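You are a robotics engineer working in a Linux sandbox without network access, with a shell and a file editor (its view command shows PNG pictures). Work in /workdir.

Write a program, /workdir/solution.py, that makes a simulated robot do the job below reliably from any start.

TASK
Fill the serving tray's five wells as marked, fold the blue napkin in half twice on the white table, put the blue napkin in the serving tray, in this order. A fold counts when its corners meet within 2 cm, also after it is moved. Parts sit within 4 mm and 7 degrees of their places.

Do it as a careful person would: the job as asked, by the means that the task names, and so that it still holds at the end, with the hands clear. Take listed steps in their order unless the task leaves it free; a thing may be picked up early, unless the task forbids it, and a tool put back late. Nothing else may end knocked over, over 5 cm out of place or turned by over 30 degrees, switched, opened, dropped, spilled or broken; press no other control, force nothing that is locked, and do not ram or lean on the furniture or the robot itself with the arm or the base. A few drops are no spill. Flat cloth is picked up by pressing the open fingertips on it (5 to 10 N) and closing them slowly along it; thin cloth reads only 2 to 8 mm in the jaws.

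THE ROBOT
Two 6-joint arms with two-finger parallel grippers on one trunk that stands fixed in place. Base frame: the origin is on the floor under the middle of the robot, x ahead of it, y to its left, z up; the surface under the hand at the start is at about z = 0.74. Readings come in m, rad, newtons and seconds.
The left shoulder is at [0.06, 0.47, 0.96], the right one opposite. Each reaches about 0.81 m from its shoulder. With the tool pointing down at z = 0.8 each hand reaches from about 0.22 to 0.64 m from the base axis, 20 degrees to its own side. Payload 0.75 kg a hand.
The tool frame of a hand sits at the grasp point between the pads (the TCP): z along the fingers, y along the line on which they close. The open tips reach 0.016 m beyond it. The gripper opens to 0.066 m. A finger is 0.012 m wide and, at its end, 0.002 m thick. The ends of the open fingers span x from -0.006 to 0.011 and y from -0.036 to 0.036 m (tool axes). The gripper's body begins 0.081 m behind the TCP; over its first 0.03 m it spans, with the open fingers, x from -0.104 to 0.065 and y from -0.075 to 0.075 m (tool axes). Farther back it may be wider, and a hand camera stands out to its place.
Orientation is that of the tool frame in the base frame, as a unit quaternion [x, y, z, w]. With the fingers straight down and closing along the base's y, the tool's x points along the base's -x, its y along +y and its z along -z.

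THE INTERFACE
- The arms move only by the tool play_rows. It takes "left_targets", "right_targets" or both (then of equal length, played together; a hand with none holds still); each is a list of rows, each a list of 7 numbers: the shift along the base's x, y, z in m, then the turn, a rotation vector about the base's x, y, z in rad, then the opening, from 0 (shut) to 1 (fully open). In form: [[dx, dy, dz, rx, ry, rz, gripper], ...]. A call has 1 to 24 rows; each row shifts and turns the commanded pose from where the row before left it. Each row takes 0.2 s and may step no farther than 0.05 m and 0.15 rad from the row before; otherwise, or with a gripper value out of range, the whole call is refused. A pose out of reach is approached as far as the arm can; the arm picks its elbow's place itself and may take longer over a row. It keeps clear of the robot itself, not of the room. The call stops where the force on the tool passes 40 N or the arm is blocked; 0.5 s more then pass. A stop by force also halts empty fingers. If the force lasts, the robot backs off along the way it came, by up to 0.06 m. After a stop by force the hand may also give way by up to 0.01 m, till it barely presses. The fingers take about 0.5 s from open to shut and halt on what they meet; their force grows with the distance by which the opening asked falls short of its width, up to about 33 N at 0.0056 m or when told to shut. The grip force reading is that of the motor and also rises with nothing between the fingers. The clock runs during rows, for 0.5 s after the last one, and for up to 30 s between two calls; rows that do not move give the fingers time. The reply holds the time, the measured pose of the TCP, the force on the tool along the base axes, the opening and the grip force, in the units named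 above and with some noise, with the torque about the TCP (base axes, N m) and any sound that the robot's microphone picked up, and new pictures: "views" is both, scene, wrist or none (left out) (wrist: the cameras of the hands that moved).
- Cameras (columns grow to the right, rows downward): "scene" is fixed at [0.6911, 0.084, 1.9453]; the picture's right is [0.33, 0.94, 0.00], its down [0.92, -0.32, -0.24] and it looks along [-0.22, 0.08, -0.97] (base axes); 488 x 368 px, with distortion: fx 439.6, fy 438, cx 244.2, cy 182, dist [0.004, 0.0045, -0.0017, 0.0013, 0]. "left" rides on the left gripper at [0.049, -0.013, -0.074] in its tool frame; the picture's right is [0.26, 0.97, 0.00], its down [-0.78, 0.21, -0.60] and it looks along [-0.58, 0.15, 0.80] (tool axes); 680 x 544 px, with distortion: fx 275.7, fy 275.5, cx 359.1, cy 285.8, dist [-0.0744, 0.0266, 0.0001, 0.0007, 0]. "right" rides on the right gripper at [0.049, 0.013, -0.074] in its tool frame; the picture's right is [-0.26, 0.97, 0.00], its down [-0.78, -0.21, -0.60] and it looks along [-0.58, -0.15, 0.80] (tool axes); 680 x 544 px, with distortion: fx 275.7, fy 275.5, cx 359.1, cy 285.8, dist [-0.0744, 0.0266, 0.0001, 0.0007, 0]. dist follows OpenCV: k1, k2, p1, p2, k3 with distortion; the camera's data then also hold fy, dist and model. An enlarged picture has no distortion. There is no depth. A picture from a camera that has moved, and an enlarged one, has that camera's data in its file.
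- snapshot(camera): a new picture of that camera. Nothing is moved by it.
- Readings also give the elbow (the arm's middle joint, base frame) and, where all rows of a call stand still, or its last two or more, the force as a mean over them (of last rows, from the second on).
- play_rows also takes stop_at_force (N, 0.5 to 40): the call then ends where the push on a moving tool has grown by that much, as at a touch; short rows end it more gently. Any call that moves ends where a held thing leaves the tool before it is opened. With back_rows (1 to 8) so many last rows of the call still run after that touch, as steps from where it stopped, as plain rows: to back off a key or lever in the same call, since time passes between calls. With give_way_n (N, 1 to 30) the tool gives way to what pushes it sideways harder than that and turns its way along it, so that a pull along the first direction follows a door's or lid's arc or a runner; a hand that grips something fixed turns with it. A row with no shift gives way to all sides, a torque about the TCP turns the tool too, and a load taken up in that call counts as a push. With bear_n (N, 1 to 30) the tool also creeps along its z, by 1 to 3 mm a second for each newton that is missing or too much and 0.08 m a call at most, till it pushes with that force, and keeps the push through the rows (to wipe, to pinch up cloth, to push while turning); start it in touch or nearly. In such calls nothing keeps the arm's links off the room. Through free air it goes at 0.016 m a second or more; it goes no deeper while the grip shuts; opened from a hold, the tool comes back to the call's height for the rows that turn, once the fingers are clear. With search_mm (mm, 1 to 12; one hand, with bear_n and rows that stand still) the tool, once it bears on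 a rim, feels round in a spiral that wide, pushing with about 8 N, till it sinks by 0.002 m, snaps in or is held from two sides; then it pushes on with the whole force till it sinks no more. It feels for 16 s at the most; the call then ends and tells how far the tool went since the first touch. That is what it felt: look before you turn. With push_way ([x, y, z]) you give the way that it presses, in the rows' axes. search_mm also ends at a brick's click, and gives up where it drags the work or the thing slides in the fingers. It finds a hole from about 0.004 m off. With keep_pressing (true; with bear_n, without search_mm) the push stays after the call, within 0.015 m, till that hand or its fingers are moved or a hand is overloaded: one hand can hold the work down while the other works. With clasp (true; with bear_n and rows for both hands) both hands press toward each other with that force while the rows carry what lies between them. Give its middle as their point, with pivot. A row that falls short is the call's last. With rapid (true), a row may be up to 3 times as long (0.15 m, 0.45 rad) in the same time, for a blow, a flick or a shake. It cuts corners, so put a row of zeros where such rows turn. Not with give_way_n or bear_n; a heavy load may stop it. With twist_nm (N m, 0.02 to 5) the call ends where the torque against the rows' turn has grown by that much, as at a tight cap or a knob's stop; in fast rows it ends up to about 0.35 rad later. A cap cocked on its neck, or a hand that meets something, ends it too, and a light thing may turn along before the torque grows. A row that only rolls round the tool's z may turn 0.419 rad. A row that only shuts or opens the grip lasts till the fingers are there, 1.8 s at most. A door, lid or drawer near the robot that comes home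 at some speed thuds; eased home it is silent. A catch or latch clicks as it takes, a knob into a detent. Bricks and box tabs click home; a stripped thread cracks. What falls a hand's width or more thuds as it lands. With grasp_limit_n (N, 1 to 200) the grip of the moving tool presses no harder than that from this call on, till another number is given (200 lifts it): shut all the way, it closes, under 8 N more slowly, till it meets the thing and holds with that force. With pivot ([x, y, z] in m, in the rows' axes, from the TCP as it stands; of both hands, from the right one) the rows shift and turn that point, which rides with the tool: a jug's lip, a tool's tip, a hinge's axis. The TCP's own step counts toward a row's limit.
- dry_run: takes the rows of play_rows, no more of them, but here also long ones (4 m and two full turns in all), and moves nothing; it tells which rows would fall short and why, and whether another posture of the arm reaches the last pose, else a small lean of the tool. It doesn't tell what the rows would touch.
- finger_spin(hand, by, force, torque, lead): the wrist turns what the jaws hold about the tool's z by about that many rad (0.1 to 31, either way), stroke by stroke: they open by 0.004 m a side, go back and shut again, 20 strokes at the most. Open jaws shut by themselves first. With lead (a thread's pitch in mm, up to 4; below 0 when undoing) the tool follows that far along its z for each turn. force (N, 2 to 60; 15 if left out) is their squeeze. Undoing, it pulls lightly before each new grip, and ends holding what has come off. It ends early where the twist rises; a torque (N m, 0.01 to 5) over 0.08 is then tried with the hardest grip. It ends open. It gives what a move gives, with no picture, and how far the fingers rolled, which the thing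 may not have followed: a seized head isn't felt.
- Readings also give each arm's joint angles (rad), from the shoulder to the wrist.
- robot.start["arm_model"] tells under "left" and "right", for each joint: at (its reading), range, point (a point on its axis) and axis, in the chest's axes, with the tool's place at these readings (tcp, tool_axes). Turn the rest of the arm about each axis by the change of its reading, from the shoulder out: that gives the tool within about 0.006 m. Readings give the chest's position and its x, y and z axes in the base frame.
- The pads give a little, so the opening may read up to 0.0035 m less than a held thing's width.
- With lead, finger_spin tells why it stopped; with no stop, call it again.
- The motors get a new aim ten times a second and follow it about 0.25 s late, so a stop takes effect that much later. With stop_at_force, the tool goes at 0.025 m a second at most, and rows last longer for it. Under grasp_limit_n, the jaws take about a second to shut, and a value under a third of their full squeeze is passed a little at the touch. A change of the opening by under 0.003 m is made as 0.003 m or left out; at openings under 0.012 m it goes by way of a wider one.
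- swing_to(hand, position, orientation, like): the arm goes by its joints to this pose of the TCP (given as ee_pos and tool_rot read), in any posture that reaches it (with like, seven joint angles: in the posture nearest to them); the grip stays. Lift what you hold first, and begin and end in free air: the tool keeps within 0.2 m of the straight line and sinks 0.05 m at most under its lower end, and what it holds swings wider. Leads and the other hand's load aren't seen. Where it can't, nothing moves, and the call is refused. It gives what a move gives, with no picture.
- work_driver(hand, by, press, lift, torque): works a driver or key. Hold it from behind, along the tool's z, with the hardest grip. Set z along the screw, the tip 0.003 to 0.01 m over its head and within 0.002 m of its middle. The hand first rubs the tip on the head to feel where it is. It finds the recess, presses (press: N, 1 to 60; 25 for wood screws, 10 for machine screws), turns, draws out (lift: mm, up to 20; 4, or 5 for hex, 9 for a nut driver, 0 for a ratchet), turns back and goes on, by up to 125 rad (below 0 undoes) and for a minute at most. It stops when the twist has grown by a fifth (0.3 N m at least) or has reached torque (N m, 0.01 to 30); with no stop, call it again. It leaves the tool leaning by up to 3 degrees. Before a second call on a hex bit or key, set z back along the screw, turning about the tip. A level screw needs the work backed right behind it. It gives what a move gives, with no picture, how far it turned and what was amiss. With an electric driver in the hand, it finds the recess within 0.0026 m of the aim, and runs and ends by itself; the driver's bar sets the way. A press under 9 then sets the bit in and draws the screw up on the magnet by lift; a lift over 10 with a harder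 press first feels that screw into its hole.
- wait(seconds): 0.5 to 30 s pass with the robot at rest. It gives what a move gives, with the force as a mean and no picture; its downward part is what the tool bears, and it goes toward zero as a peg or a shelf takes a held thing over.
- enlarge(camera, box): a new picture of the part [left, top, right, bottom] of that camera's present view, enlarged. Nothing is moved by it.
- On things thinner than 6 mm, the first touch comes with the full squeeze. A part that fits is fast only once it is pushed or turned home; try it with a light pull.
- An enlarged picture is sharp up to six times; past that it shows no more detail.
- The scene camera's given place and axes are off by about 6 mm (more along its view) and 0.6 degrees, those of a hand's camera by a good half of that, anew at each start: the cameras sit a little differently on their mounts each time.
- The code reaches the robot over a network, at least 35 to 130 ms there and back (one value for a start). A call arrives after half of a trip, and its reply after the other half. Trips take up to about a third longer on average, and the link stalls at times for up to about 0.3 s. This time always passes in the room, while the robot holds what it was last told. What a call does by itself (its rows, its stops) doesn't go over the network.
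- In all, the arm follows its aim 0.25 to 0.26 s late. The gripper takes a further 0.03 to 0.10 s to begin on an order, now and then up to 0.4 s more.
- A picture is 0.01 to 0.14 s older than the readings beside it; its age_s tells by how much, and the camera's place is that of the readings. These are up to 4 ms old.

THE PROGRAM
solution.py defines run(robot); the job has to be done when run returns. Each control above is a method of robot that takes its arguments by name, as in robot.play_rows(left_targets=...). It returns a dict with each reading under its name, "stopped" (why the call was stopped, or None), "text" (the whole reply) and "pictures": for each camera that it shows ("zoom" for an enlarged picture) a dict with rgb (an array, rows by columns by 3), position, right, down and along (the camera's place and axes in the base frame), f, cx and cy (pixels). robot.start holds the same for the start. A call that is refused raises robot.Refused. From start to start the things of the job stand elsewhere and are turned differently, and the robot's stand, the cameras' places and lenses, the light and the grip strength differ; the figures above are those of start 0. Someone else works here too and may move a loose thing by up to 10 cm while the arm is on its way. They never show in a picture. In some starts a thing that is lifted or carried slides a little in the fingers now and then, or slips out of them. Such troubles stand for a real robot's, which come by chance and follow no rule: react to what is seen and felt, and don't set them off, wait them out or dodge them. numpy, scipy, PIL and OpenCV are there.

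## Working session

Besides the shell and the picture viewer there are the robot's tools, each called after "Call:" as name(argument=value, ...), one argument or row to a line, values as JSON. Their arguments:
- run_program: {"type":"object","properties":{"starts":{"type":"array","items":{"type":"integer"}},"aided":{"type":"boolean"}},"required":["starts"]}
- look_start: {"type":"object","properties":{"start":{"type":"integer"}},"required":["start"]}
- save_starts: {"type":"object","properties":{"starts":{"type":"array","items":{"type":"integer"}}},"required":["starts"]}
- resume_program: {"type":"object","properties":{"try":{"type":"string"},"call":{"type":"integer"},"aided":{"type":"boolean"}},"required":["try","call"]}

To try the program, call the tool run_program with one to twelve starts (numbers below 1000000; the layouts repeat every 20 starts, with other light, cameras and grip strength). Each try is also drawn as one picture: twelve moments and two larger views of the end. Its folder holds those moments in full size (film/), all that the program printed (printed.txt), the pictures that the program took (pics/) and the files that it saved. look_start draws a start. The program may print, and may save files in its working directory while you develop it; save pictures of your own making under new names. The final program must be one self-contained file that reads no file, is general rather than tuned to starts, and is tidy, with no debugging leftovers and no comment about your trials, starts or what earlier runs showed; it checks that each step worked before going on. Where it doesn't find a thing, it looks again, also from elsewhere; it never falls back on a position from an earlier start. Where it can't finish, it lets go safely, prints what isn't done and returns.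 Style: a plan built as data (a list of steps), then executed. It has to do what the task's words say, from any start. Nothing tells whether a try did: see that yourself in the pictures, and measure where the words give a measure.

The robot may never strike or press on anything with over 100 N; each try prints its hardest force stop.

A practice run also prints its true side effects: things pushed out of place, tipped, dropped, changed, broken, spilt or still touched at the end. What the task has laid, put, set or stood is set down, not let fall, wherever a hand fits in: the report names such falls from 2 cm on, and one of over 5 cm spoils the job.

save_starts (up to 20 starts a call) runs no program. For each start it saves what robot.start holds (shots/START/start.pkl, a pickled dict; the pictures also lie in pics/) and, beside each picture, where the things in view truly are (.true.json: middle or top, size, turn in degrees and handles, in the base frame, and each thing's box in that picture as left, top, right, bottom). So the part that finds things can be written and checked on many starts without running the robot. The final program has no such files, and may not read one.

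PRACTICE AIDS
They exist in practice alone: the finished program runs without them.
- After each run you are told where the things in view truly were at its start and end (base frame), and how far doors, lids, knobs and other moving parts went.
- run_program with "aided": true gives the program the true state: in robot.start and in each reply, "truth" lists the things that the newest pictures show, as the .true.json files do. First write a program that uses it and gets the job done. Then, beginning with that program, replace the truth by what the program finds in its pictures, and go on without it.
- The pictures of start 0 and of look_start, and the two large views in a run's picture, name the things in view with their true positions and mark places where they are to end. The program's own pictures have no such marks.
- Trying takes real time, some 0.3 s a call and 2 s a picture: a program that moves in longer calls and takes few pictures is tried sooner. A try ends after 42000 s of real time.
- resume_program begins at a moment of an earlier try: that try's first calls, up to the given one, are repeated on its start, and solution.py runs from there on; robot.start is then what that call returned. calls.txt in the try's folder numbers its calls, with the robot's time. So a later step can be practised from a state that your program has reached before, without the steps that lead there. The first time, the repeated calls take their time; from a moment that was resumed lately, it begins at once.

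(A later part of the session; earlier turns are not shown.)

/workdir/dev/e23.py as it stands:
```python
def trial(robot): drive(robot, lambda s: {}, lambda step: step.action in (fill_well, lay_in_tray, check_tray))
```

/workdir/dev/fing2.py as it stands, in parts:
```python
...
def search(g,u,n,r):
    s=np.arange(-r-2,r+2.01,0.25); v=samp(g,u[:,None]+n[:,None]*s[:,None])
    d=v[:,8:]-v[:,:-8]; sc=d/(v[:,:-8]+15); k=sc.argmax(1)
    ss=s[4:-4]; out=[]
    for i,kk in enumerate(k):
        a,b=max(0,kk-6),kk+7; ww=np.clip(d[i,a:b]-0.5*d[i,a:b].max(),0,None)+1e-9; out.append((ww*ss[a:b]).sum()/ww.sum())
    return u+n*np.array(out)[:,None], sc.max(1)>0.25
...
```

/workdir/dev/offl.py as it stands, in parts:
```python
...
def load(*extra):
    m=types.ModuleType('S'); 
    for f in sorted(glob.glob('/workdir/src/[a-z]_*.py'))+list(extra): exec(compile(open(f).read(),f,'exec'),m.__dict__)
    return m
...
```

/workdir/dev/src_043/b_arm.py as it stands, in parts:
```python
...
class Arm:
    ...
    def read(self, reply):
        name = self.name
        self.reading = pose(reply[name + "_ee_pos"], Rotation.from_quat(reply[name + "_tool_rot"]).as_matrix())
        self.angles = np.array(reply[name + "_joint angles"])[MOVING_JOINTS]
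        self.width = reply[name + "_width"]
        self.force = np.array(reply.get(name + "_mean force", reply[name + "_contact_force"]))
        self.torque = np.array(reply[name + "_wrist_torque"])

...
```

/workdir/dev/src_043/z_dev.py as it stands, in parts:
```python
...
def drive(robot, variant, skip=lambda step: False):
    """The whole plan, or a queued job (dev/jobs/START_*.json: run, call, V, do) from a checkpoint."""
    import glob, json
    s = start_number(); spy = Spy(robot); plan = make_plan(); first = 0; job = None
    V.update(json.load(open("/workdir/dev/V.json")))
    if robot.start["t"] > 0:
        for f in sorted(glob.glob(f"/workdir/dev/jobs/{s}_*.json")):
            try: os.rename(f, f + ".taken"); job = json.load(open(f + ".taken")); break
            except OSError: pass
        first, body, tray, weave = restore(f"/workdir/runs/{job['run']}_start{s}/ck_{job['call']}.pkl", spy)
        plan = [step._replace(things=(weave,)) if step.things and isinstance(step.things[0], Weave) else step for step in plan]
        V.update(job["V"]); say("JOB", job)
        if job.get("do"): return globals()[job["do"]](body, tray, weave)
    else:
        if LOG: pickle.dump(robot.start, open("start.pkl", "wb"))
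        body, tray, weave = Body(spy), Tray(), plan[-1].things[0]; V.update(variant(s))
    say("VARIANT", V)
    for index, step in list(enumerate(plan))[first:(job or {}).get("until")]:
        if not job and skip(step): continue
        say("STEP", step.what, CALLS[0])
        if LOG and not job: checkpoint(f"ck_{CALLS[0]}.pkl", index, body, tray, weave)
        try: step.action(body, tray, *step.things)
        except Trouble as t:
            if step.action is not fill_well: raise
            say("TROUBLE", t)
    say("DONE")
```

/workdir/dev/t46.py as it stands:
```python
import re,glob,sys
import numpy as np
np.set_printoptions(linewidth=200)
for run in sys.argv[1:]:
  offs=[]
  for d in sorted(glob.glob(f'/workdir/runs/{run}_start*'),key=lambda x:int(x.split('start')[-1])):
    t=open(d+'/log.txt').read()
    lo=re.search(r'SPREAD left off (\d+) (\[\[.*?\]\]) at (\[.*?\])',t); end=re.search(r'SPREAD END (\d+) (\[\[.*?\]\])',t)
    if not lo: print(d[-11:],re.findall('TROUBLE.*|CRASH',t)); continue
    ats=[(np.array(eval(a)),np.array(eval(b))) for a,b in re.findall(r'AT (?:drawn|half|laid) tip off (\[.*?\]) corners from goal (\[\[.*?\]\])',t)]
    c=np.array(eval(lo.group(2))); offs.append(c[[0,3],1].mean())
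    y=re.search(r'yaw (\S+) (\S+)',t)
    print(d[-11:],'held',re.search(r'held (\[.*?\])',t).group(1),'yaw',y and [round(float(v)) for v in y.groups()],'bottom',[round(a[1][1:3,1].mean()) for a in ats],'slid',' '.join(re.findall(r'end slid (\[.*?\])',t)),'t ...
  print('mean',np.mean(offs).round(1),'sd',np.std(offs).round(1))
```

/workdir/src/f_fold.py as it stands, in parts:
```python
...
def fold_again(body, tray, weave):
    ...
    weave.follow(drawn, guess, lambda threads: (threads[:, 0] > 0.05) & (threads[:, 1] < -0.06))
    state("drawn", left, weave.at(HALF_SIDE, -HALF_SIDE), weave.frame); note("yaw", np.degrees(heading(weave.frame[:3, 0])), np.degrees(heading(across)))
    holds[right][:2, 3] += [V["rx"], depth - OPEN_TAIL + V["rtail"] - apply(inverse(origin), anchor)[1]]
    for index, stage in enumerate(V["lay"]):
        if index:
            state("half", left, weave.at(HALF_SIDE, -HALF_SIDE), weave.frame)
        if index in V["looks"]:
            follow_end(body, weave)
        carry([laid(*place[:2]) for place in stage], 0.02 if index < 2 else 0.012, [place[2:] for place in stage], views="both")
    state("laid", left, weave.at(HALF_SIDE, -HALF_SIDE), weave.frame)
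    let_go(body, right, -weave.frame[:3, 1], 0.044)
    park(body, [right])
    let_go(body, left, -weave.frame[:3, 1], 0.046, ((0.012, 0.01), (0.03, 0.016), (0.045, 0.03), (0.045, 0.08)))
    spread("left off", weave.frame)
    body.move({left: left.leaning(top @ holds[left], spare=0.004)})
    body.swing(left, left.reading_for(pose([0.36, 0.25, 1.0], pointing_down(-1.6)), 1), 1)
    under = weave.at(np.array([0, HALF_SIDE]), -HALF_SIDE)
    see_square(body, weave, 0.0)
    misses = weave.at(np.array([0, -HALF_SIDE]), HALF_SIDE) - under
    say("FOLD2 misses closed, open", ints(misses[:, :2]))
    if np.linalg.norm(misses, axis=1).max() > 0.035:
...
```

```bash
cd /workdir && cat > dev/t49.py <<'E'
import re,glob,sys
import numpy as np
np.set_printoptions(linewidth=200)
rows=[]
for run in sys.argv[1:]:
  for d in sorted(glob.glob(f'/workdir/runs/{run}_start*'),key=lambda x:int(x.split('start')[-1])):
    t=open(d+'/log.txt').read()
    lo=re.search(r'SPREAD left off (\d+) (\[\[.*?\]\]) at (\[.*?\])',t)
    if not lo: continue
    ats=[(np.array(eval(a)),np.array(eval(b))) for a,b in re.findall(r'AT (?:drawn|half|laid) tip off (\[.*?\]) corners from goal (\[\[.*?\]\])',t)]
    op=[np.array(eval(x)) for x in re.findall(r'NAPKIN opened (\[\[.*?\]\])',t[t.index('AT laid'):t.index('SPREAD left off')])]
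    tops=re.findall(r'top (\S+) w',t)[-1:]+re.findall(r'NAPKIN opened \[\[.*?\]\] (\S+)',t[t.index('AT laid'):t.index('SPREAD left off')])+[re.search(r'SPREAD left off.*top (\S+)',t).group(1)]
    c=np.array(eval(lo.group(2))); tip,cs=ats[-1]
    o=c[[0,3],1].mean()+cs[1:3,1].mean()-tip[1]
    rows.append((o,f"{d[-11:]} end-tip {o:.0f} tip {tip} drawn {ats[0][0]} laid c0,c3-tip {(cs[[0,3]]-tip)[:,1:].ravel()} open {(op[1][[0,3]]-op[1][1:3].mean(0))[:,1:].ravel().round().astype(int)} tops {tops}"))
  for r in sorted(rows): print(r[1])
  rows=[]
E
python3 dev/t49.py 043 045 046
```

```text
043_start61 end-tip -68 tip [-51  36  13] drawn [-49 223 187] laid c0,c3-tip [32 16  8 20] open [62 29 42 28] tops ['0.775', '0.776', '0.776', '0.762']
043_start62 end-tip -59 tip [-49  36  13] drawn [-42 219 186] laid c0,c3-tip [28  6 13 19] open [64 16 46 26] tops ['0.772', '0.773', '0.771', '0.77']
043_start77 end-tip -44 tip [-49  38  13] drawn [-52 223 188] laid c0,c3-tip [38  4 13 20] open [-14   0 -16   0] tops ['0.773', '0.774', '0.761', '0.761']
043_start63 end-tip -42 tip [-53  35  15] drawn [-47 220 188] laid c0,c3-tip [38 -2 16 22] open [ 24  32 -21   0] tops ['0.777', '0.777', '0.774', '0.765']
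043_start74 end-tip -42 tip [-45  37  14] drawn [-49 221 188] laid c0,c3-tip [42  5 14 19] open [-12   0 -14   1] tops ['0.773', '0.774', '0.76', '0.76']
043_start64 end-tip -40 tip [-50  37  12] drawn [-57 224 187] laid c0,c3-tip [40  2 10 21] open [-2  2 -4  2] tops ['0.773', '0.773', '0.766', '0.766']
043_start67 end-tip -39 tip [-46  38  13] drawn [-54 218 188] laid c0,c3-tip [24 13 16 20] open [ 0  1 -4  2] tops ['0.773', '0.773', '0.765', '0.765']
043_start60 end-tip -36 tip [-48  39  13] drawn [-39 218 187] laid c0,c3-tip [25 14 16 17] open [-10   0 -14   1] tops ['0.77', '0.781', '0.765', '0.765']
043_start71 end-tip -35 tip [-49  37  12] drawn [-43 217 186] laid c0,c3-tip [28 14 15 21] open [ -8   2 -12   1] tops ['0.773', '0.774', '0.768', '0.768']
043_start68 end-tip -34 tip [-51  39  13] drawn [-41 217 187] laid c0,c3-tip [28 12 19 16] open [ 28  30 -14   1] tops ['0.77', '0.775', '0.778', '0.769']
043_start70 end-tip -34 tip [-47  38  14] drawn [-38 215 188] laid c0,c3-tip [29 14 17 19] open [-12   2 -13   1] tops ['0.775', '0.778', '0.768', '0.768']
043_start65 end-tip -33 tip [-48  35  12] drawn [-42 223 186] laid c0,c3-tip [29 12 12 19] open [ -5   0 -10   0] tops ['0.771', '0.779', '0.767', '0.767']
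045_start62 end-tip -88 tip [-49  56  14] drawn [-45 219 187] laid c0,c3-tip [31  8 21 18] open [72 23 58 20] tops ['0.772', '0.772', '0.77', '0.766']
045_start68 end-tip -86 tip [-51  57  13] drawn [-43 215 187] laid c0,c3-tip [33 -2 18 22] open [80  6 64 22] tops ['0.775', '0.774', '0.77', '0.762']
045_start70 end-tip -83 tip [-44  56  17] drawn [-37 218 188] laid c0,c3-tip [36  3 22 13] open [66 23 52 26] tops ['0.771', '0.771', '0.772', '0.77']
045_start77 end-tip -81 tip [-49  57  14] drawn [-52 219 189] laid c0,c3-tip [32  3 17 13] open [76 21 58 16] tops ['0.771', '0.771', '0.768', '0.764']
045_start61 end-tip -77 tip [-48  55  15] drawn [-47 216 188] laid c0,c3-tip [34  3 14 22] open [80 16 56 20] tops ['0.777', '0.777', '0.771', '0.761']
045_start71 end-tip -68 tip [-47  56  15] drawn [-45 220 187] laid c0,c3-tip [24 17 19 17] open [63 16 50 23] tops ['0.772', '0.777', '0.771', '0.77']
045_start60 end-tip -66 tip [-53  56  15] drawn [-55 219 189] laid c0,c3-tip [28 11 11 21] open [83  8 70 20] tops ['0.776', '0.777', '0.77', '0.765']
045_start65 end-tip -64 tip [-49  56  15] drawn [-43 219 189] laid c0,c3-tip [28 10 23 14] open [66 12 56 22] tops ['0.77', '0.773', '0.768', '0.767']
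045_start67 end-tip -64 tip [-46  56  15] drawn [-51 223 188] laid c0,c3-tip [24 13 18 17] open [72  8 66 22] tops ['0.772', '0.771', '0.772', '0.766']
045_start74 end-tip -64 tip [-48  57  15] drawn [-56 226 187] laid c0,c3-tip [27 11 12 21] open [76  5 64 24] tops ['0.776', '0.775', '0.772', '0.767']
045_start64 end-tip -62 tip [-49  56  15] drawn [-58 223 189] laid c0,c3-tip [27 12 12 20] open [ 76   6 -10   2] tops ['0.775', '0.775', '0.769', '0.766']
045_start63 end-tip -60 tip [-45  56  16] drawn [-58 221 188] laid c0,c3-tip [26 11 19 17] open [74 10 -7  2] tops ['0.774', '0.772', '0.768', '0.767']
046_start77 end-tip -79 tip [-48  54  13] drawn [-65 222 188] laid c0,c3-tip [23  7 21 16] open [80 21 74 22] tops ['0.775', '0.774', '0.771', '0.77']
046_start61 end-tip -77 tip [-49  53  16] drawn [-52 220 188] laid c0,c3-tip [35 -2 17 18] open [80 10 62 22] tops ['0.774', '0.773', '0.77', '0.761']
046_start64 end-tip -76 tip [-50  55  15] drawn [-50 222 187] laid c0,c3-tip [34 -9 19 16] open [64 10 46 32] tops ['0.771', '0.771', '0.773', '0.76']
046_start63 end-tip -70 tip [-49  53  15] drawn [-54 222 188] laid c0,c3-tip [22 15 19 14] open [66  4 58 20] tops ['0.771', '0.771', '0.771', '0.762']
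046_start74 end-tip -66 tip [-47  53  15] drawn [-54 219 187] laid c0,c3-tip [25 12 11 23] open [78  6 18 42] tops ['0.778', '0.776', '0.784', '0.768']
046_start71 end-tip -64 tip [-46  52  18] drawn [-55 226 186] laid c0,c3-tip [27  5 14 18] open [ 67   7 -16   0] tops ['0.776', '0.775', '0.768', '0.761']
046_start60 end-tip -62 tip [-53  54  15] drawn [-54 219 189] laid c0,c3-tip [22 12 11 19] open [ 74  27 -12   2] tops ['0.774', '0.775', '0.769', '0.767']
046_start62 end-tip -62 tip [-44  53  16] drawn [-52 220 187] laid c0,c3-tip [28 13 18 20] open [ 68  11 -13   1] tops ['0.776', '0.775', '0.773', '0.773']
046_start67 end-tip -61 tip [-46  54  16] drawn [-59 223 187] laid c0,c3-tip [29  5 15 20] open [72  8 60 33] tops ['0.776', '0.776', '0.774', '0.766']
046_start70 end-tip -50 tip [-44  52  17] drawn [-55 228 187] laid c0,c3-tip [29  6 13 13] open [80  9  0  4] tops ['0.77', '0.77', '0.768', '0.766']
046_start65 end-tip -46 tip [-45  52  19] drawn [-60 227 188] laid c0,c3-tip [39 -5 13 17] open [6 1 0 1] tops ['0.776', '0.776', '0.764', '0.764']
046_start68 end-tip 15 tip [-51  55  14] drawn [-43 218 188] laid c0,c3-tip [36 -3 22 15] open [68 25 50 29] tops ['0.772', '0.772', '0.775', '0.766']
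```

```bash
cd /workdir && grep -n "^\[" runs/046_start61/log.txt | tail -12 | cut -c1-60; grep -n "^\[" runs/046_start70/log.txt | tail -12 | cut -c1-60; grep -n "^\[" runs/046_start68/log.txt | tail -12 | cut -c1-60
```

```text
91:[52] t=101.6 (589) | r [367.6  83.3 897.8] e[ 2.6 -4.2 -4
94:[53] t=103.7 (599) | r [380.3 -14.7 834.1] e[ 3.  -7.1 -4
98:[55] t=105.7 (609) | r [384.6 -52.2 803.6] e[ 2.  -3.2 -0
101:[56] t=107.5 (618) | r [384.3 -50.1 768.5] e[ 1.7 -1.1  
104:[57] t=108.9 (627) | r [398.3 -70.6 764.4] e[ 0.4 -3.3 -
106:[58] t=111.0 (637) | r [400.3 -72.7 843.7] e[ 2.4 -5.4 -
107:[59] t=114.4 (649) | r [ 245.6 -508.4  994.9] e[ 5.7 -8.
108:[60] t=115.8 (655) | l [496.9 -23.8 782.1] e[ 1.9  3.4 -
110:[61] t=118.5 (666) | l [501.9 -71.3 859.5] e[ 1.2  0.6 -
112:[62] t=120.5 (667) | l [470.8 154.5 939.4] e[ 1.5  0.4 -
113:[63] t=124.1 (669) | l [ 360.5  250.2 1000.3] e[0.4 0.1 
114:[64] t=128.0 (671) | l [ 241.4  558.7 1000.4] e[ 1.5 -1.
99:[58] t=111.2 (608) | r [365.5  83.2 897. ] e[ 1.8 -3.4 -4
102:[59] t=113.2 (617) | r [374.  -17.2 833.1] e[ 2.7 -8.  -
106:[61] t=115.1 (626) | r [375.1 -54.6 804.3] e[ 0.3 -3.5  
109:[62] t=116.8 (635) | r [376.4 -51.6 767.4] e[ 1.6 -0.4 -
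112:[63] t=118.2 (643) | r [389.4 -73.  763.4] e[ 0.2 -3.4 -
114:[64] t=120.0 (652) | r [393.2 -75.6 842.5] e[ 4.  -6.1 -
115:[65] t=123.4 (663) | r [ 245.5 -509.2  992.6] e[ 5.2 -8.
116:[66] t=124.8 (670) | l [491.8 -34.3 783.1] e[-0.2  1.  -
118:[67] t=127.5 (677) | l [494.8 -79.1 858.3] e[-0.3  0.7 -
120:[68] t=129.5 (678) | l [468.6 152.2 941. ] e[ 1.5 -2.1  
121:[69] t=132.8 (680) | l [361.3 251.2 999.4] e[1.5 0.9 0.2
122:[70] t=136.6 (682) | l [238.3 561.3 997.9] e[-1.6  1.3 -
95:[55] t=112.2 (666) | r [368.   98.7 897.4] e[ 4.7 -4.5 -4
98:[56] t=114.3 (677) | r [382.1   1.3 832.9] e[ 3.7 -7.2 -5
102:[58] t=116.3 (686) | r [387.9 -33.7 803. ] e[ 3.1 -2.2 -
105:[59] t=118.0 (695) | r [386.3 -33.3 769.1] e[ 1.5 -2.   
108:[60] t=119.5 (702) | r [400.5 -52.6 765.3] e[ 0.  -2.  -
110:[61] t=121.6 (711) | r [405.1 -58.5 843. ] e[ 4.9 -7.9 -
111:[62] t=125.2 (726) | r [ 245.8 -511.2  993.5] e[  5.2 -1
112:[63] t=126.7 (732) | l [492.5  -5.5 782. ] e[ 1.8  0.1 -
114:[64] t=129.4 (742) | l [497.9 -49.6 858.3] e[ 0.2  0.4 -
116:[65] t=131.2 (743) | l [471.6 173.8 935.4] e[-0.1  0.9 -
117:[66] t=134.6 (745) | l [360.1 250.5 999.1] e[ 0.   0.3 -
118:[67] t=138.5 (747) | l [ 240.3  559.5 1000.7] e[ 0.4 -0.
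```

```bash
cd /workdir && python3 - <<'E'
import re,json
p='src/f_fold.py'; t=open(p).read()
t=t.replace('''0.046, ((0.012, 0.01), (0.03, 0.016), (0.045, 0.03), (0.045, 0.08)))''','''0.046, V["off"])''')
open(p,'w').write(t)
V=json.load(open('dev/V.json'))
V['lay']=[[[0.145,0.156,-0.011,-0.008],[0.052,0.07,0.0,-0.003]],[[0.002,0.022,0,0],[-0.002,0.014,0,0]]]; V['looks']=[1]
V['off']=[[0.008,0.008],[0.017,0.018],[0.028,0.03],[0.04,0.05],[0.045,0.08]]
json.dump(V,open('dev/V.json','w'))
E
sed -i 's/0.02 if index < 2 else 0.012/0.012 if index == len(V["lay"]) - 1 else 0.02/' src/f_fold.py; dev/build.sh dev/e23.py
```

```text
built
```

Call:
run_program(
  starts=[60,61,62,63,64,65,67,68,70,71,74,77],
  aided=true,
)

```text
start 60: the program ran to its end; ended at 122 s after 61 calls; force stops 0; side effects: none; picture: runs/047_start60/film.png
truly, at the start (base frame, m): serving tray middle [0.568, 0.34, 0.756], turned 86.0 degrees; juice glass middle [0.585, 0.424, 0.786], turned 86.0 degrees; green dip pot middle [0.676, 0.372, 0.769], turned 86.0 degrees; yellow butter pot middle [0.668, 0.272, 0.767], turned 86.0 degrees; white salt shaker middle [0.571, 0.245, 0.773], turned 86.0 degrees; black pepper shaker middle [0.578, 0.329, 0.773], turned 86.0 degrees; blue napkin middle [0.445, -0.02, 0.74], its own corners [[0.261, 0.169, 0.741], [0.259, -0.194, 0.741], [0.62, -0.203, 0.741], [0.622, 0.161, 0.741]], 100% lying open; white table top [0.52, 0.13, 0.74], turned -90.0 degrees; serving tray top [0.61, 0.337, 0.746], turned 86.0 degrees
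truly, at the end (base frame, m): serving tray middle [0.568, 0.34, 0.756], turned 86.0 degrees; juice glass middle [0.585, 0.424, 0.786], turned 86.0 degrees; green dip pot middle [0.676, 0.372, 0.769], turned 86.0 degrees; yellow butter pot middle [0.668, 0.272, 0.767], turned 86.0 degrees; white salt shaker middle [0.571, 0.245, 0.773], turned 86.0 degrees; black pepper shaker middle [0.578, 0.329, 0.773], turned 86.0 degrees; blue napkin middle [0.445, -0.015, 0.744], its own corners [[0.558, -0.069, 0.742], [0.556, -0.06, 0.741], [0.556, -0.063, 0.741], [0.548, -0.074, 0.742]], 26% lying open; white table top [0.52, 0.13, 0.74], turned -90.0 degrees; serving tray top [0.61, 0.337, 0.746], turned 86.0 degrees; yellow screw cap middle [0.28, -0.493, 0.757], turned 0.0 degrees; blue screw cap middle [0.28, -0.558, 0.757], turned 0.0 degrees; red screw cap middle [0.28, -0.428, 0.757], turned 0.0 degrees; white dripper middle [0.355, -0.501, 0.76], turned 0.0 degrees; green screw cap middle [0.28, -0.623, 0.757], turned 0.0 degrees; white dripper middle [0.355, -0.549, 0.76], turned 0.0 degrees; white dripper middle [0.355, -0.453, 0.76], turned 0.0 degrees

start 61: the program ran to its end; ended at 125 s after 64 calls; force stops 0; side effects: none; picture: runs/047_start61/film.png
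truly, at the start (base frame, m): serving tray middle [0.503, 0.396, 0.756], turned -98.0 degrees; juice glass middle [0.481, 0.313, 0.786], turned -98.0 degrees; green dip pot middle [0.393, 0.371, 0.769], turned -98.0 degrees; yellow butter pot middle [0.407, 0.47, 0.767], turned -98.0 degrees; white salt shaker middle [0.506, 0.492, 0.773], turned -98.0 degrees; black pepper shaker middle [0.494, 0.407, 0.773], turned -98.0 degrees; blue napkin middle [0.485, -0.081, 0.74], its own corners [[0.329, 0.131, 0.741], [0.28, -0.227, 0.741], [0.633, -0.286, 0.741], [0.685, 0.074, 0.741]], 100% lying open; white table top [0.52, 0.13, 0.74], turned -90.0 degrees; serving tray top [0.462, 0.402, 0.746], turned -98.0 degrees
truly, at the end (base frame, m): serving tray middle [0.503, 0.396, 0.756], turned -98.0 degrees; juice glass middle [0.481, 0.313, 0.786], turned -98.0 degrees; green dip pot middle [0.393, 0.371, 0.769], turned -98.0 degrees; yellow butter pot middle [0.407, 0.47, 0.767], turned -98.0 degrees; white salt shaker middle [0.506, 0.492, 0.773], turned -98.0 degrees; black pepper shaker middle [0.494, 0.407, 0.773], turned -98.0 degrees; blue napkin middle [0.448, -0.012, 0.744], its own corners [[0.563, -0.066, 0.742], [0.556, -0.053, 0.741], [0.558, -0.057, 0.742], [0.555, -0.07, 0.741]], 26% lying open; white table top [0.52, 0.13, 0.74], turned -90.0 degrees; serving tray top [0.462, 0.402, 0.746], turned -98.0 degrees; yellow screw cap middle [0.28, -0.493, 0.757], turned 0.0 degrees; blue screw cap middle [0.28, -0.558, 0.757], turned 0.0 degrees; red screw cap middle [0.28, -0.428, 0.757], turned 0.0 degrees; white dripper middle [0.355, -0.501, 0.76], turned 0.0 degrees; white dripper middle [0.355, -0.549, 0.76], turned 0.0 degrees; white dripper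 middle [0.355, -0.453, 0.76], turned 0.0 degrees; green screw cap middle [0.28, -0.623, 0.757], turned 0.0 degrees

start 62: the program ran to its end; ended at 134 s after 67 calls; force stops 0; side effects: none; picture: runs/047_start62/film.png
truly, at the start (base frame, m): serving tray middle [0.565, 0.343, 0.756], turned -88.0 degrees; juice glass middle [0.557, 0.258, 0.786], turned -88.0 degrees; green dip pot middle [0.461, 0.3, 0.769], turned -88.0 degrees; yellow butter pot middle [0.458, 0.4, 0.767], turned -88.0 degrees; white salt shaker middle [0.552, 0.438, 0.773], turned -88.0 degrees; black pepper shaker middle [0.554, 0.353, 0.773], turned -88.0 degrees; blue napkin middle [0.442, -0.074, 0.74], its own corners [[0.27, 0.125, 0.741], [0.247, -0.237, 0.741], [0.606, -0.266, 0.741], [0.628, 0.096, 0.741]], 100% lying open; white table top [0.52, 0.13, 0.74], turned -90.0 degrees; serving tray top [0.523, 0.342, 0.746], turned -88.0 degrees
truly, at the end (base frame, m): serving tray middle [0.565, 0.343, 0.756], turned -88.0 degrees; juice glass middle [0.557, 0.258, 0.786], turned -88.0 degrees; green dip pot middle [0.461, 0.3, 0.769], turned -88.0 degrees; yellow butter pot middle [0.458, 0.4, 0.767], turned -88.0 degrees; white salt shaker middle [0.552, 0.438, 0.773], turned -88.0 degrees; black pepper shaker middle [0.554, 0.353, 0.773], turned -88.0 degrees; blue napkin middle [0.46, -0.009, 0.744], its own corners [[0.572, -0.062, 0.742], [0.573, -0.054, 0.741], [0.574, -0.059, 0.741], [0.561, -0.066, 0.743]], 27% lying open; white table top [0.52, 0.13, 0.74], turned -90.0 degrees; serving tray top [0.523, 0.342, 0.746], turned -88.0 degrees; yellow screw cap middle [0.28, -0.493, 0.757], turned 0.0 degrees; blue screw cap middle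 [0.28, -0.558, 0.757], turned 0.0 degrees; red screw cap middle [0.28, -0.428, 0.757], turned 0.0 degrees; white dripper middle [0.355, -0.501, 0.76], turned 0.0 degrees; white dripper middle [0.355, -0.549, 0.76], turned 0.0 degrees; white dripper middle [0.355, -0.453, 0.76], turned 0.0 degrees; green screw cap middle [0.28, -0.623, 0.757], turned 0.0 degrees

start 63: the program ran to its end; ended at 118 s after 61 calls; force stops 0; side effects: none; picture: runs/047_start63/film.png
truly, at the start (base frame, m): serving tray middle [0.558, 0.372, 0.756], turned -77.0 degrees; juice glass middle [0.567, 0.287, 0.786], turned -77.0 degrees; green dip pot middle [0.464, 0.31, 0.769], turned -77.0 degrees; yellow butter pot middle [0.442, 0.408, 0.767], turned -77.0 degrees; white salt shaker middle [0.527, 0.463, 0.773], turned -77.0 degrees; black pepper shaker middle [0.546, 0.38, 0.773], turned -77.0 degrees; blue napkin middle [0.495, -0.02, 0.74], its own corners [[0.311, 0.169, 0.741], [0.309, -0.194, 0.741], [0.67, -0.203, 0.741], [0.672, 0.161, 0.741]], 100% lying open; white table top [0.57, 0.13, 0.74], turned -90.0 degrees; serving tray top [0.517, 0.363, 0.746], turned -77.0 degrees
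truly, at the end (base frame, m): serving tray middle [0.558, 0.372, 0.756], turned -77.0 degrees; juice glass middle [0.567, 0.287, 0.786], turned -77.0 degrees; green dip pot middle [0.464, 0.31, 0.769], turned -77.0 degrees; yellow butter pot middle [0.442, 0.408, 0.767], turned -77.0 degrees; white salt shaker middle [0.527, 0.463, 0.773], turned -77.0 degrees; black pepper shaker middle [0.546, 0.38, 0.773], turned -77.0 degrees; blue napkin middle [0.458, -0.004, 0.744], its own corners [[0.573, -0.057, 0.742], [0.569, -0.05, 0.741], [0.57, -0.053, 0.741], [0.562, -0.062, 0.742]], 27% lying open; white table top [0.57, 0.13, 0.74], turned -90.0 degrees; serving tray top [0.517, 0.363, 0.746], turned -77.0 degrees; yellow screw cap middle [0.33, -0.493, 0.757], turned 0.0 degrees; red screw cap middle [0.33, -0.428, 0.757], turned 0.0 degrees; blue screw cap middle [0.33, -0.558, 0.757], turned 0.0 degrees; white dripper middle [0.405, -0.501, 0.76], turned 0.0 degrees; white dripper middle [0.405, -0.453, 0.76], turned 0.0 degrees; green screw cap middle [0.33, -0.623, 0.757], turned 0.0 degrees; white dripper middle [0.405, -0.549, 0.76], turned 0.0 degrees

start 64: the program ran to its end; ended at 144 s after 72 calls; force stops 0; side effects: none; picture: runs/047_start64/film.png
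truly, at the start (base frame, m): serving tray middle [0.465, 0.354, 0.756], turned -94.0 degrees; juice glass middle [0.45, 0.27, 0.786], turned -94.0 degrees; green dip pot middle [0.358, 0.321, 0.769], turned -94.0 degrees; yellow butter pot middle [0.364, 0.421, 0.767], turned -94.0 degrees; white salt shaker middle [0.461, 0.45, 0.773], turned -94.0 degrees; black pepper shaker middle [0.456, 0.365, 0.773], turned -94.0 degrees; blue napkin middle [0.477, -0.009, 0.74], its own corners [[0.269, 0.152, 0.741], [0.318, -0.206, 0.741], [0.675, -0.165, 0.741], [0.626, 0.194, 0.741]], 100% lying open; white table top [0.57, 0.13, 0.74], turned -90.0 degrees; serving tray top [0.424, 0.357, 0.746], turned -94.0 degrees
truly, at the end (base frame, m): serving tray middle [0.465, 0.354, 0.756], turned -94.0 degrees; juice glass middle [0.45, 0.27, 0.786], turned -94.0 degrees; green dip pot middle [0.358, 0.321, 0.769], turned -94.0 degrees; yellow butter pot middle [0.364, 0.421, 0.767], turned -94.0 degrees; white salt shaker middle [0.461, 0.45, 0.773], turned -94.0 degrees; black pepper shaker middle [0.456, 0.365, 0.773], turned -94.0 degrees; blue napkin middle [0.453, -0.005, 0.744], its own corners [[0.559, -0.068, 0.743], [0.561, -0.057, 0.741], [0.561, -0.063, 0.741], [0.549, -0.071, 0.742]], 27% lying open; white table top [0.57, 0.13, 0.74], turned -90.0 degrees; serving tray top [0.424, 0.357, 0.746], turned -94.0 degrees; yellow screw cap middle [0.33, -0.493, 0.757], turned 0.0 degrees; blue screw cap middle [0.33, -0.558, 0.757], turned 0.0 degrees; red screw cap middle [0.33, -0.428, 0.757], turned 0.0 degrees; green screw cap middle [0.33, -0.623, 0.757], turned 0.0 degrees; white dripper middle [0.405, -0.501, 0.76], turned 0.0 degrees; white dripper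 middle [0.405, -0.453, 0.76], turned 0.0 degrees; white dripper middle [0.405, -0.549, 0.76], turned 0.0 degrees

start 65: the program ran to its end; ended at 119 s after 61 calls; force stops 0; side effects: none; picture: runs/047_start65/film.png
truly, at the start (base frame, m): serving tray middle [0.476, 0.392, 0.756], turned 81.0 degrees; juice glass middle [0.499, 0.475, 0.786], turned 81.0 degrees; green dip pot middle [0.586, 0.416, 0.769], turned 81.0 degrees; yellow butter pot middle [0.57, 0.317, 0.767], turned 81.0 degrees; white salt shaker middle [0.471, 0.297, 0.773], turned 81.0 degrees; black pepper shaker middle [0.484, 0.381, 0.773], turned 81.0 degrees; blue napkin middle [0.479, -0.053, 0.74], its own corners [[0.296, 0.136, 0.741], [0.293, -0.227, 0.741], [0.653, -0.236, 0.741], [0.656, 0.127, 0.741]], 100% lying open; white table top [0.57, 0.13, 0.74], turned -90.0 degrees; serving tray top [0.517, 0.386, 0.746], turned 81.0 degrees
truly, at the end (base frame, m): serving tray middle [0.476, 0.392, 0.756], turned 81.0 degrees; juice glass middle [0.499, 0.475, 0.786], turned 81.0 degrees; green dip pot middle [0.586, 0.416, 0.769], turned 81.0 degrees; yellow butter pot middle [0.57, 0.317, 0.767], turned 81.0 degrees; white salt shaker middle [0.471, 0.297, 0.773], turned 81.0 degrees; black pepper shaker middle [0.484, 0.381, 0.773], turned 81.0 degrees; blue napkin middle [0.447, -0.008, 0.744], its own corners [[0.553, -0.073, 0.742], [0.549, -0.071, 0.741], [0.549, -0.074, 0.741], [0.539, -0.078, 0.743]], 26% lying open; white table top [0.57, 0.13, 0.74], turned -90.0 degrees; serving tray top [0.517, 0.386, 0.746], turned 81.0 degrees; yellow screw cap middle [0.33, -0.493, 0.757], turned 0.0 degrees; blue screw cap middle [0.33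, -0.558, 0.757], turned 0.0 degrees; red screw cap middle [0.33, -0.428, 0.757], turned 0.0 degrees; green screw cap middle [0.33, -0.623, 0.757], turned 0.0 degrees; white dripper middle [0.405, -0.501, 0.76], turned 0.0 degrees; white dripper middle [0.405, -0.549, 0.76], turned 0.0 degrees; dripper stand middle [0.405, -0.525, 0.748], turned -90.0 degrees

start 67: the program ran to its end; ended at 120 s after 61 calls; force stops 0; side effects: none; picture: runs/047_start67/film.png
truly, at the start (base frame, m): serving tray middle [0.461, 0.385, 0.756], turned 177.0 degrees; juice glass middle [0.377, 0.399, 0.786], turned 177.0 degrees; green dip pot middle [0.427, 0.492, 0.769], turned 177.0 degrees; yellow butter pot middle [0.526, 0.487, 0.767], turned 177.0 degrees; white salt shaker middle [0.557, 0.39, 0.773], turned 177.0 degrees; black pepper shaker middle [0.472, 0.394, 0.773], turned 177.0 degrees; blue napkin middle [0.481, -0.078, 0.74], its own corners [[0.306, 0.119, 0.741], [0.288, -0.244, 0.741], [0.647, -0.268, 0.741], [0.665, 0.094, 0.741]], 100% lying open; white table top [0.57, 0.13, 0.74], turned -90.0 degrees; serving tray top [0.463, 0.426, 0.746], turned 177.0 degrees
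truly, at the end (base frame, m): serving tray middle [0.461, 0.385, 0.756], turned 177.0 degrees; juice glass middle [0.377, 0.399, 0.786], turned 177.0 degrees; green dip pot middle [0.427, 0.492, 0.769], turned 177.0 degrees; yellow butter pot middle [0.526, 0.487, 0.767], turned 177.0 degrees; white salt shaker middle [0.557, 0.39, 0.773], turned 177.0 degrees; black pepper shaker middle [0.472, 0.394, 0.773], turned 177.0 degrees; blue napkin middle [0.452, -0.006, 0.744], its own corners [[0.562, -0.063, 0.742], [0.559, -0.064, 0.741], [0.56, -0.066, 0.742], [0.552, -0.067, 0.743]], 27% lying open; white table top [0.57, 0.13, 0.74], turned -90.0 degrees; serving tray top [0.463, 0.426, 0.746], turned 177.0 degrees; yellow screw cap middle [0.33, -0.493, 0.757], turned 0.0 degrees; red screw cap middle [0.33, -0.428, 0.757], turned 0.0 degrees; blue screw cap middle [0.33, -0.558, 0.757], turned 0.0 degrees; green screw cap middle [0.33, -0.623, 0.757], turned 0.0 degrees; white dripper middle [0.405, -0.501, 0.76], turned 0.0 degrees; white dripper middle [0.405, -0.453, 0.76], turned 0.0 degrees; white dripper middle [0.405, -0.549, 0.76], turned 0.0 degrees

start 68: the program ran to its end; ended at 136 s after 67 calls; force stops 0; side effects: none; picture: runs/047_start68/film.png
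truly, at the start (base frame, m): serving tray middle [0.453, 0.354, 0.756], turned -94.0 degrees; juice glass middle [0.437, 0.27, 0.786], turned -94.0 degrees; green dip pot middle [0.346, 0.321, 0.769], turned -94.0 degrees; yellow butter pot middle [0.352, 0.421, 0.767], turned -94.0 degrees; white salt shaker middle [0.449, 0.45, 0.773], turned -94.0 degrees; black pepper shaker middle [0.444, 0.365, 0.773], turned -94.0 degrees; blue napkin middle [0.424, -0.084, 0.74], its own corners [[0.265, 0.126, 0.741], [0.219, -0.234, 0.741], [0.575, -0.287, 0.741], [0.621, 0.074, 0.741]], 100% lying open; white table top [0.52, 0.08, 0.74], turned -90.0 degrees; serving tray top [0.412, 0.357, 0.746], turned -94.0 degrees
truly, at the end (base frame, m): serving tray middle [0.453, 0.354, 0.756], turned -94.0 degrees; juice glass middle [0.437, 0.27, 0.786], turned -94.0 degrees; green dip pot middle [0.346, 0.321, 0.769], turned -94.0 degrees; yellow butter pot middle [0.352, 0.421, 0.767], turned -94.0 degrees; white salt shaker middle [0.449, 0.45, 0.773], turned -94.0 degrees; black pepper shaker middle [0.444, 0.365, 0.773], turned -94.0 degrees; blue napkin middle [0.445, -0.016, 0.744], its own corners [[0.555, -0.072, 0.742], [0.556, -0.059, 0.741], [0.558, -0.063, 0.742], [0.546, -0.076, 0.742]], 27% lying open; white table top [0.52, 0.08, 0.74], turned -90.0 degrees; serving tray top [0.412, 0.357, 0.746], turned -94.0 degrees; yellow screw cap middle [0.28, -0.543, 0.757], turned 0.0 degrees; red screw cap middle [0.28, -0.478, 0.757], turned 0.0 degrees; blue screw cap middle [0.28, -0.608, 0.757], turned 0.0 degrees; white dripper middle [0.355, -0.503, 0.76], turned 0.0 degrees; white dripper middle [0.355, -0.551, 0.76], turned 0.0 degrees; white dripper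 middle [0.355, -0.599, 0.76], turned 0.0 degrees; dripper stand middle [0.355, -0.575, 0.748], turned -90.0 degrees

start 70: the program ran to its end; ended at 137 s after 67 calls; force stops 0; side effects: none; picture: runs/047_start70/film.png
truly, at the start (base frame, m): serving tray middle [0.608, 0.373, 0.756], turned -12.0 degrees; juice glass middle [0.69, 0.347, 0.786], turned -12.0 degrees; green dip pot middle [0.627, 0.263, 0.769], turned -12.0 degrees; yellow butter pot middle [0.529, 0.283, 0.767], turned -12.0 degrees; white salt shaker middle [0.513, 0.383, 0.773], turned -12.0 degrees; black pepper shaker middle [0.597, 0.366, 0.773], turned -12.0 degrees; blue napkin middle [0.506, -0.069, 0.74], its own corners [[0.336, 0.132, 0.741], [0.309, -0.229, 0.741], [0.667, -0.263, 0.741], [0.695, 0.099, 0.741]], 100% lying open; white table top [0.57, 0.13, 0.74], turned -90.0 degrees; serving tray top [0.6, 0.333, 0.746], turned -12.0 degrees
truly, at the end (base frame, m): serving tray middle [0.608, 0.373, 0.756], turned -12.0 degrees; juice glass middle [0.69, 0.347, 0.786], turned -12.0 degrees; green dip pot middle [0.627, 0.263, 0.769], turned -12.0 degrees; yellow butter pot middle [0.529, 0.283, 0.767], turned -12.0 degrees; white salt shaker middle [0.513, 0.383, 0.773], turned -12.0 degrees; black pepper shaker middle [0.597, 0.366, 0.773], turned -12.0 degrees; blue napkin middle [0.44, -0.023, 0.744], its own corners [[0.549, -0.075, 0.743], [0.553, -0.071, 0.741], [0.553, -0.076, 0.741], [0.542, -0.078, 0.742]], 27% lying open; white table top [0.57, 0.13, 0.74], turned -90.0 degrees; serving tray top [0.6, 0.333, 0.746], turned -12.0 degrees; yellow screw cap middle [0.33, -0.493, 0.757], turned 0.0 degrees; blue screw cap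 middle [0.33, -0.558, 0.757], turned 0.0 degrees; red screw cap middle [0.33, -0.428, 0.757], turned 0.0 degrees; green screw cap middle [0.33, -0.623, 0.757], turned 0.0 degrees; white dripper middle [0.405, -0.501, 0.76], turned 0.0 degrees; white dripper middle [0.405, -0.549, 0.76], turned 0.0 degrees; white dripper middle [0.405, -0.453, 0.76], turned 0.0 degrees

start 71: the program ran to its end; ended at 128 s after 67 calls; force stops 0; side effects: none; picture: runs/047_start71/film.png
truly, at the start (base frame, m): serving tray middle [0.527, 0.384, 0.756], turned 85.0 degrees; juice glass middle [0.544, 0.468, 0.786], turned 85.0 degrees; green dip pot middle [0.635, 0.415, 0.769], turned 85.0 degrees; yellow butter pot middle [0.627, 0.316, 0.767], turned 85.0 degrees; white salt shaker middle [0.529, 0.289, 0.773], turned 85.0 degrees; black pepper shaker middle [0.536, 0.373, 0.773], turned 85.0 degrees; blue napkin middle [0.467, -0.003, 0.74], its own corners [[0.259, 0.158, 0.741], [0.308, -0.202, 0.741], [0.665, -0.159, 0.741], [0.616, 0.201, 0.741]], 100% lying open; white table top [0.52, 0.18, 0.74], turned -90.0 degrees; serving tray top [0.569, 0.381, 0.746], turned 85.0 degrees; red screw cap middle [0.28, -0.378, 0.757], turned 0.0 degrees
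truly, at the end (base frame, m): serving tray middle [0.527, 0.384, 0.756], turned 85.0 degrees; juice glass middle [0.544, 0.468, 0.786], turned 85.0 degrees; green dip pot middle [0.635, 0.415, 0.769], turned 85.0 degrees; yellow butter pot middle [0.627, 0.316, 0.767], turned 85.0 degrees; white salt shaker middle [0.529, 0.289, 0.773], turned 85.0 degrees; black pepper shaker middle [0.536, 0.373, 0.773], turned 85.0 degrees; blue napkin middle [0.436, -0.02, 0.744], its own corners [[0.545, -0.092, 0.741], [0.537, -0.079, 0.741], [0.536, -0.083, 0.741], [0.53, -0.096, 0.741]], 26% lying open; white table top [0.52, 0.18, 0.74], turned -90.0 degrees; serving tray top [0.569, 0.381, 0.746], turned 85.0 degrees; blue screw cap middle [0.28, -0.508, 0.757], turned 0.0 degrees; yellow screw cap middle [0.28, -0.443, 0.757], turned 0.0 degrees; green screw cap middle [0.28, -0.573, 0.757], turned 0.0 degrees; white dripper middle [0.355, -0.499, 0.76], turned 0.0 degrees; red screw cap middle [0.28, -0.378, 0.757], turned 0.0 degrees; white dripper middle [0.355, -0.451, 0.76], turned 0.0 degrees; white dripper middle [0.355, -0.547, 0.76], turned 0.0 degrees

start 74: the program ran to its end; ended at 120 s after 61 calls; force stops 0; side effects: none; picture: runs/047_start74/film.png
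truly, at the start (base frame, m): serving tray middle [0.528, 0.38, 0.756], turned -174.0 degrees; juice glass middle [0.442, 0.38, 0.786], turned -174.0 degrees; green dip pot middle [0.476, 0.48, 0.769], turned -174.0 degrees; yellow butter pot middle [0.576, 0.491, 0.767], turned -174.0 degrees; white salt shaker middle [0.621, 0.4, 0.773], turned -174.0 degrees; black pepper shaker middle [0.537, 0.391, 0.773], turned -174.0 degrees; blue napkin middle [0.434, -0.046, 0.74], its own corners [[0.232, 0.123, 0.741], [0.268, -0.239, 0.741], [0.627, -0.209, 0.741], [0.59, 0.152, 0.741]], 100% lying open; white table top [0.52, 0.13, 0.74], turned -90.0 degrees; serving tray top [0.523, 0.421, 0.746], turned -174.0 degrees
truly, at the end (base frame, m): serving tray middle [0.528, 0.38, 0.756], turned -174.0 degrees; juice glass middle [0.442, 0.38, 0.786], turned -174.0 degrees; green dip pot middle [0.476, 0.48, 0.769], turned -174.0 degrees; yellow butter pot middle [0.576, 0.491, 0.767], turned -174.0 degrees; white salt shaker middle [0.621, 0.4, 0.773], turned -174.0 degrees; black pepper shaker middle [0.537, 0.391, 0.773], turned -174.0 degrees; blue napkin middle [0.449, -0.013, 0.744], its own corners [[0.559, -0.068, 0.742], [0.555, -0.065, 0.741], [0.555, -0.069, 0.741], [0.549, -0.073, 0.743]], 26% lying open; white table top [0.52, 0.13, 0.74], turned -90.0 degrees; serving tray top [0.523, 0.421, 0.746], turned -174.0 degrees; yellow screw cap middle [0.28, -0.493, 0.757], turned 0.0 degrees; red screw cap middle [0.28, -0.428, 0.757], turned 0.0 degrees; blue screw cap middle [0.28, -0.558, 0.757], turned 0.0 degrees; white dripper middle [0.355, -0.501, 0.76], turned 0.0 degrees; white dripper middle [0.355, -0.453, 0.76], turned 0.0 degrees; white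 dripper middle [0.355, -0.549, 0.76], turned 0.0 degrees; dripper stand middle [0.355, -0.525, 0.748], turned -90.0 degrees

start 77: the program ran to its end; ended at 136 s after 69 calls; force stops 0; side effects: none; picture: runs/047_start77/film.png
truly, at the start (base frame, m): serving tray middle [0.561, 0.351, 0.756], turned 78.0 degrees; juice glass middle [0.588, 0.432, 0.786], turned 78.0 degrees; green dip pot middle [0.672, 0.369, 0.769], turned 78.0 degrees; yellow butter pot middle [0.652, 0.271, 0.767], turned 78.0 degrees; white salt shaker middle [0.552, 0.256, 0.773], turned 78.0 degrees; black pepper shaker middle [0.569, 0.339, 0.773], turned 78.0 degrees; blue napkin middle [0.495, -0.02, 0.74], its own corners [[0.311, 0.169, 0.741], [0.309, -0.194, 0.741], [0.67, -0.203, 0.741], [0.672, 0.161, 0.741]], 100% lying open; white table top [0.57, 0.13, 0.74], turned -90.0 degrees; serving tray top [0.602, 0.343, 0.746], turned 78.0 degrees
truly, at the end (base frame, m): serving tray middle [0.561, 0.351, 0.756], turned 78.0 degrees; juice glass middle [0.588, 0.432, 0.786], turned 78.0 degrees; green dip pot middle [0.672, 0.369, 0.769], turned 78.0 degrees; yellow butter pot middle [0.652, 0.271, 0.767], turned 78.0 degrees; white salt shaker middle [0.552, 0.256, 0.773], turned 78.0 degrees; black pepper shaker middle [0.569, 0.339, 0.773], turned 78.0 degrees; blue napkin middle [0.456, -0.004, 0.744], its own corners [[0.564, -0.066, 0.742], [0.564, -0.053, 0.741], [0.565, -0.058, 0.742], [0.556, -0.069, 0.742]], 26% lying open; white table top [0.57, 0.13, 0.74], turned -90.0 degrees; serving tray top [0.602, 0.343, 0.746], turned 78.0 degrees; yellow screw cap middle [0.33, -0.493, 0.757], turned 0.0 degrees; blue screw cap middle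 [0.33, -0.558, 0.757], turned 0.0 degrees; red screw cap middle [0.33, -0.428, 0.757], turned 0.0 degrees; green screw cap middle [0.33, -0.623, 0.757], turned 0.0 degrees; white dripper middle [0.405, -0.501, 0.76], turned 0.0 degrees; white dripper middle [0.405, -0.453, 0.76], turned 0.0 degrees; white dripper middle [0.405, -0.549, 0.76], turned 0.0 degrees
```

```bash
cd /workdir && python3 dev/t46.py 047; python3 dev/t49.py 047
```

```text
047_start60 held [43, 28, -9] yaw [7, 1] bottom [1, 1, 8] slid [0, -2] tip [-47  35  13] x [  1 -10] off [ -8 -11] 16 top 0.765 
047_start61 held [42, 29, -11] yaw [6, 0] bottom [2, 2, 8] slid [0, -2] tip [-47  35  13] x [ 5 -4] off [-12 -15] 17 top 0.764 
047_start62 held [44, 29, -7] yaw [7, 2] bottom [2, 2, 6] slid [-1, -2] tip [-48  34  11] x [ -2 -14] off [-5 -8] 17 top 0.764 
047_start63 held [46, 29, -9] yaw [10, 1] bottom [1, 1, 5] slid [-1, -2] tip [-50  36  12] x [ 3 -9] off [-6 -9] 14 top 0.765 
047_start64 held [47, 30, -10] yaw [6, 1] bottom [2, 2, 8] slid [-1, -2] tip [-52  35  13] x [ -3 -13] off [ -8 -10] 19 top 0.765 
047_start65 held [43, 29, -8] yaw [3, 1] bottom [1, 1, 2] slid [-1, -2] tip [-47  35  13] x [  4 -10] off [-1 -5] 15 top 0.765 
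047_start67 held [45, 29, -9] yaw [5, 1] bottom [2, 2, 0] slid [-1, -2] tip [-48  36  14] x [ 3 -8] off [ 2 -1] 11 top 0.764 
047_start68 held [45, 30, -10] yaw [7, 1] bottom [2, 2, 7] slid [0, -2] tip [-49  34  13] x [ -3 -13] off [-11 -13] 20 top 0.766 
047_start70 held [43, 31, -10] yaw [7, 1] bottom [2, 2, 7] slid [-1, -2] tip [-46  35  13] x [ -4 -12] off [-1 -3] 13 top 0.763 
047_start71 held [45, 29, -9] yaw [5, 2] bottom [2, 1, -8] slid [-1, -2] tip [-48  35  14] x [ 8 -8] off [-12 -15] 19 top 0.764 
047_start74 held [43, 28, -10] yaw [10, 2] bottom [1, 0, 0] slid [-1, -3] tip [-47  34  13] x [ 4 -7] off [-2 -5] 11 top 0.762 
047_start77 held [46, 30, -11] yaw [8, 1] bottom [2, 2, 4] slid [-1, -2] tip [-49  35  13] x [ -2 -11] off [-10 -12] 18 top 0.768 
mean -7.5 sd 4.5
047_start71 end-tip -57 tip [-48  35  14] drawn [-50 223 186] laid c0,c3-tip [30  6 10 19] open [72 19 56 26] tops ['0.773', '0.775', '0.775', '0.764']
047_start77 end-tip -42 tip [-49  35  13] drawn [-55 216 189] laid c0,c3-tip [24 18 18 21] open [-10   0 -14   0] tops ['0.774', '0.774', '0.768', '0.768']
047_start61 end-tip -40 tip [-47  35  13] drawn [-51 221 188] laid c0,c3-tip [24 17 17 20] open [-11   0 -15   0] tops ['0.773', '0.774', '0.764', '0.764']
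047_start68 end-tip -39 tip [-49  34  13] drawn [-49 220 188] laid c0,c3-tip [27 14 19 19] open [-11   0 -15   0] tops ['0.772', '0.773', '0.766', '0.766']
047_start63 end-tip -38 tip [-50  36  12] drawn [-52 218 188] laid c0,c3-tip [22 16 15 20] open [ 24  32 -12   3] tops ['0.772', '0.773', '0.774', '0.765']
047_start74 end-tip -38 tip [-47  34  13] drawn [-42 225 187] laid c0,c3-tip [32  6 14 21] open [-1  1 -6  2] tops ['0.774', '0.775', '0.762', '0.762']
047_start60 end-tip -36 tip [-47  35  13] drawn [-47 219 189] laid c0,c3-tip [26 11 13 20] open [ 42  21 -12   1] tops ['0.773', '0.773', '0.774', '0.765']
047_start64 end-tip -36 tip [-52  35  13] drawn [-61 224 189] laid c0,c3-tip [39  1 16 21] open [ -8   2 -11   1] tops ['0.774', '0.775', '0.765', '0.765']
047_start65 end-tip -36 tip [-47  35  13] drawn [-54 227 188] laid c0,c3-tip [31  9 13 21] open [ 0  1 -6  2] tops ['0.774', '0.774', '0.765', '0.765']
047_start67 end-tip -35 tip [-48  36  14] drawn [-55 225 187] laid c0,c3-tip [25 13 12 21] open [ 2  0 -2  2] tops ['0.775', '0.775', '0.764', '0.764']
047_start62 end-tip -34 tip [-48  34  11] drawn [-53 222 187] laid c0,c3-tip [26 11 15 20] open [ -6   1 -10   2] tops ['0.771', '0.772', '0.764', '0.764']
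047_start70 end-tip -30 tip [-46  35  13] drawn [-48 224 188] laid c0,c3-tip [29 11 13 19] open [-2  2 -4  1] tops ['0.772', '0.772', '0.763', '0.763']
```

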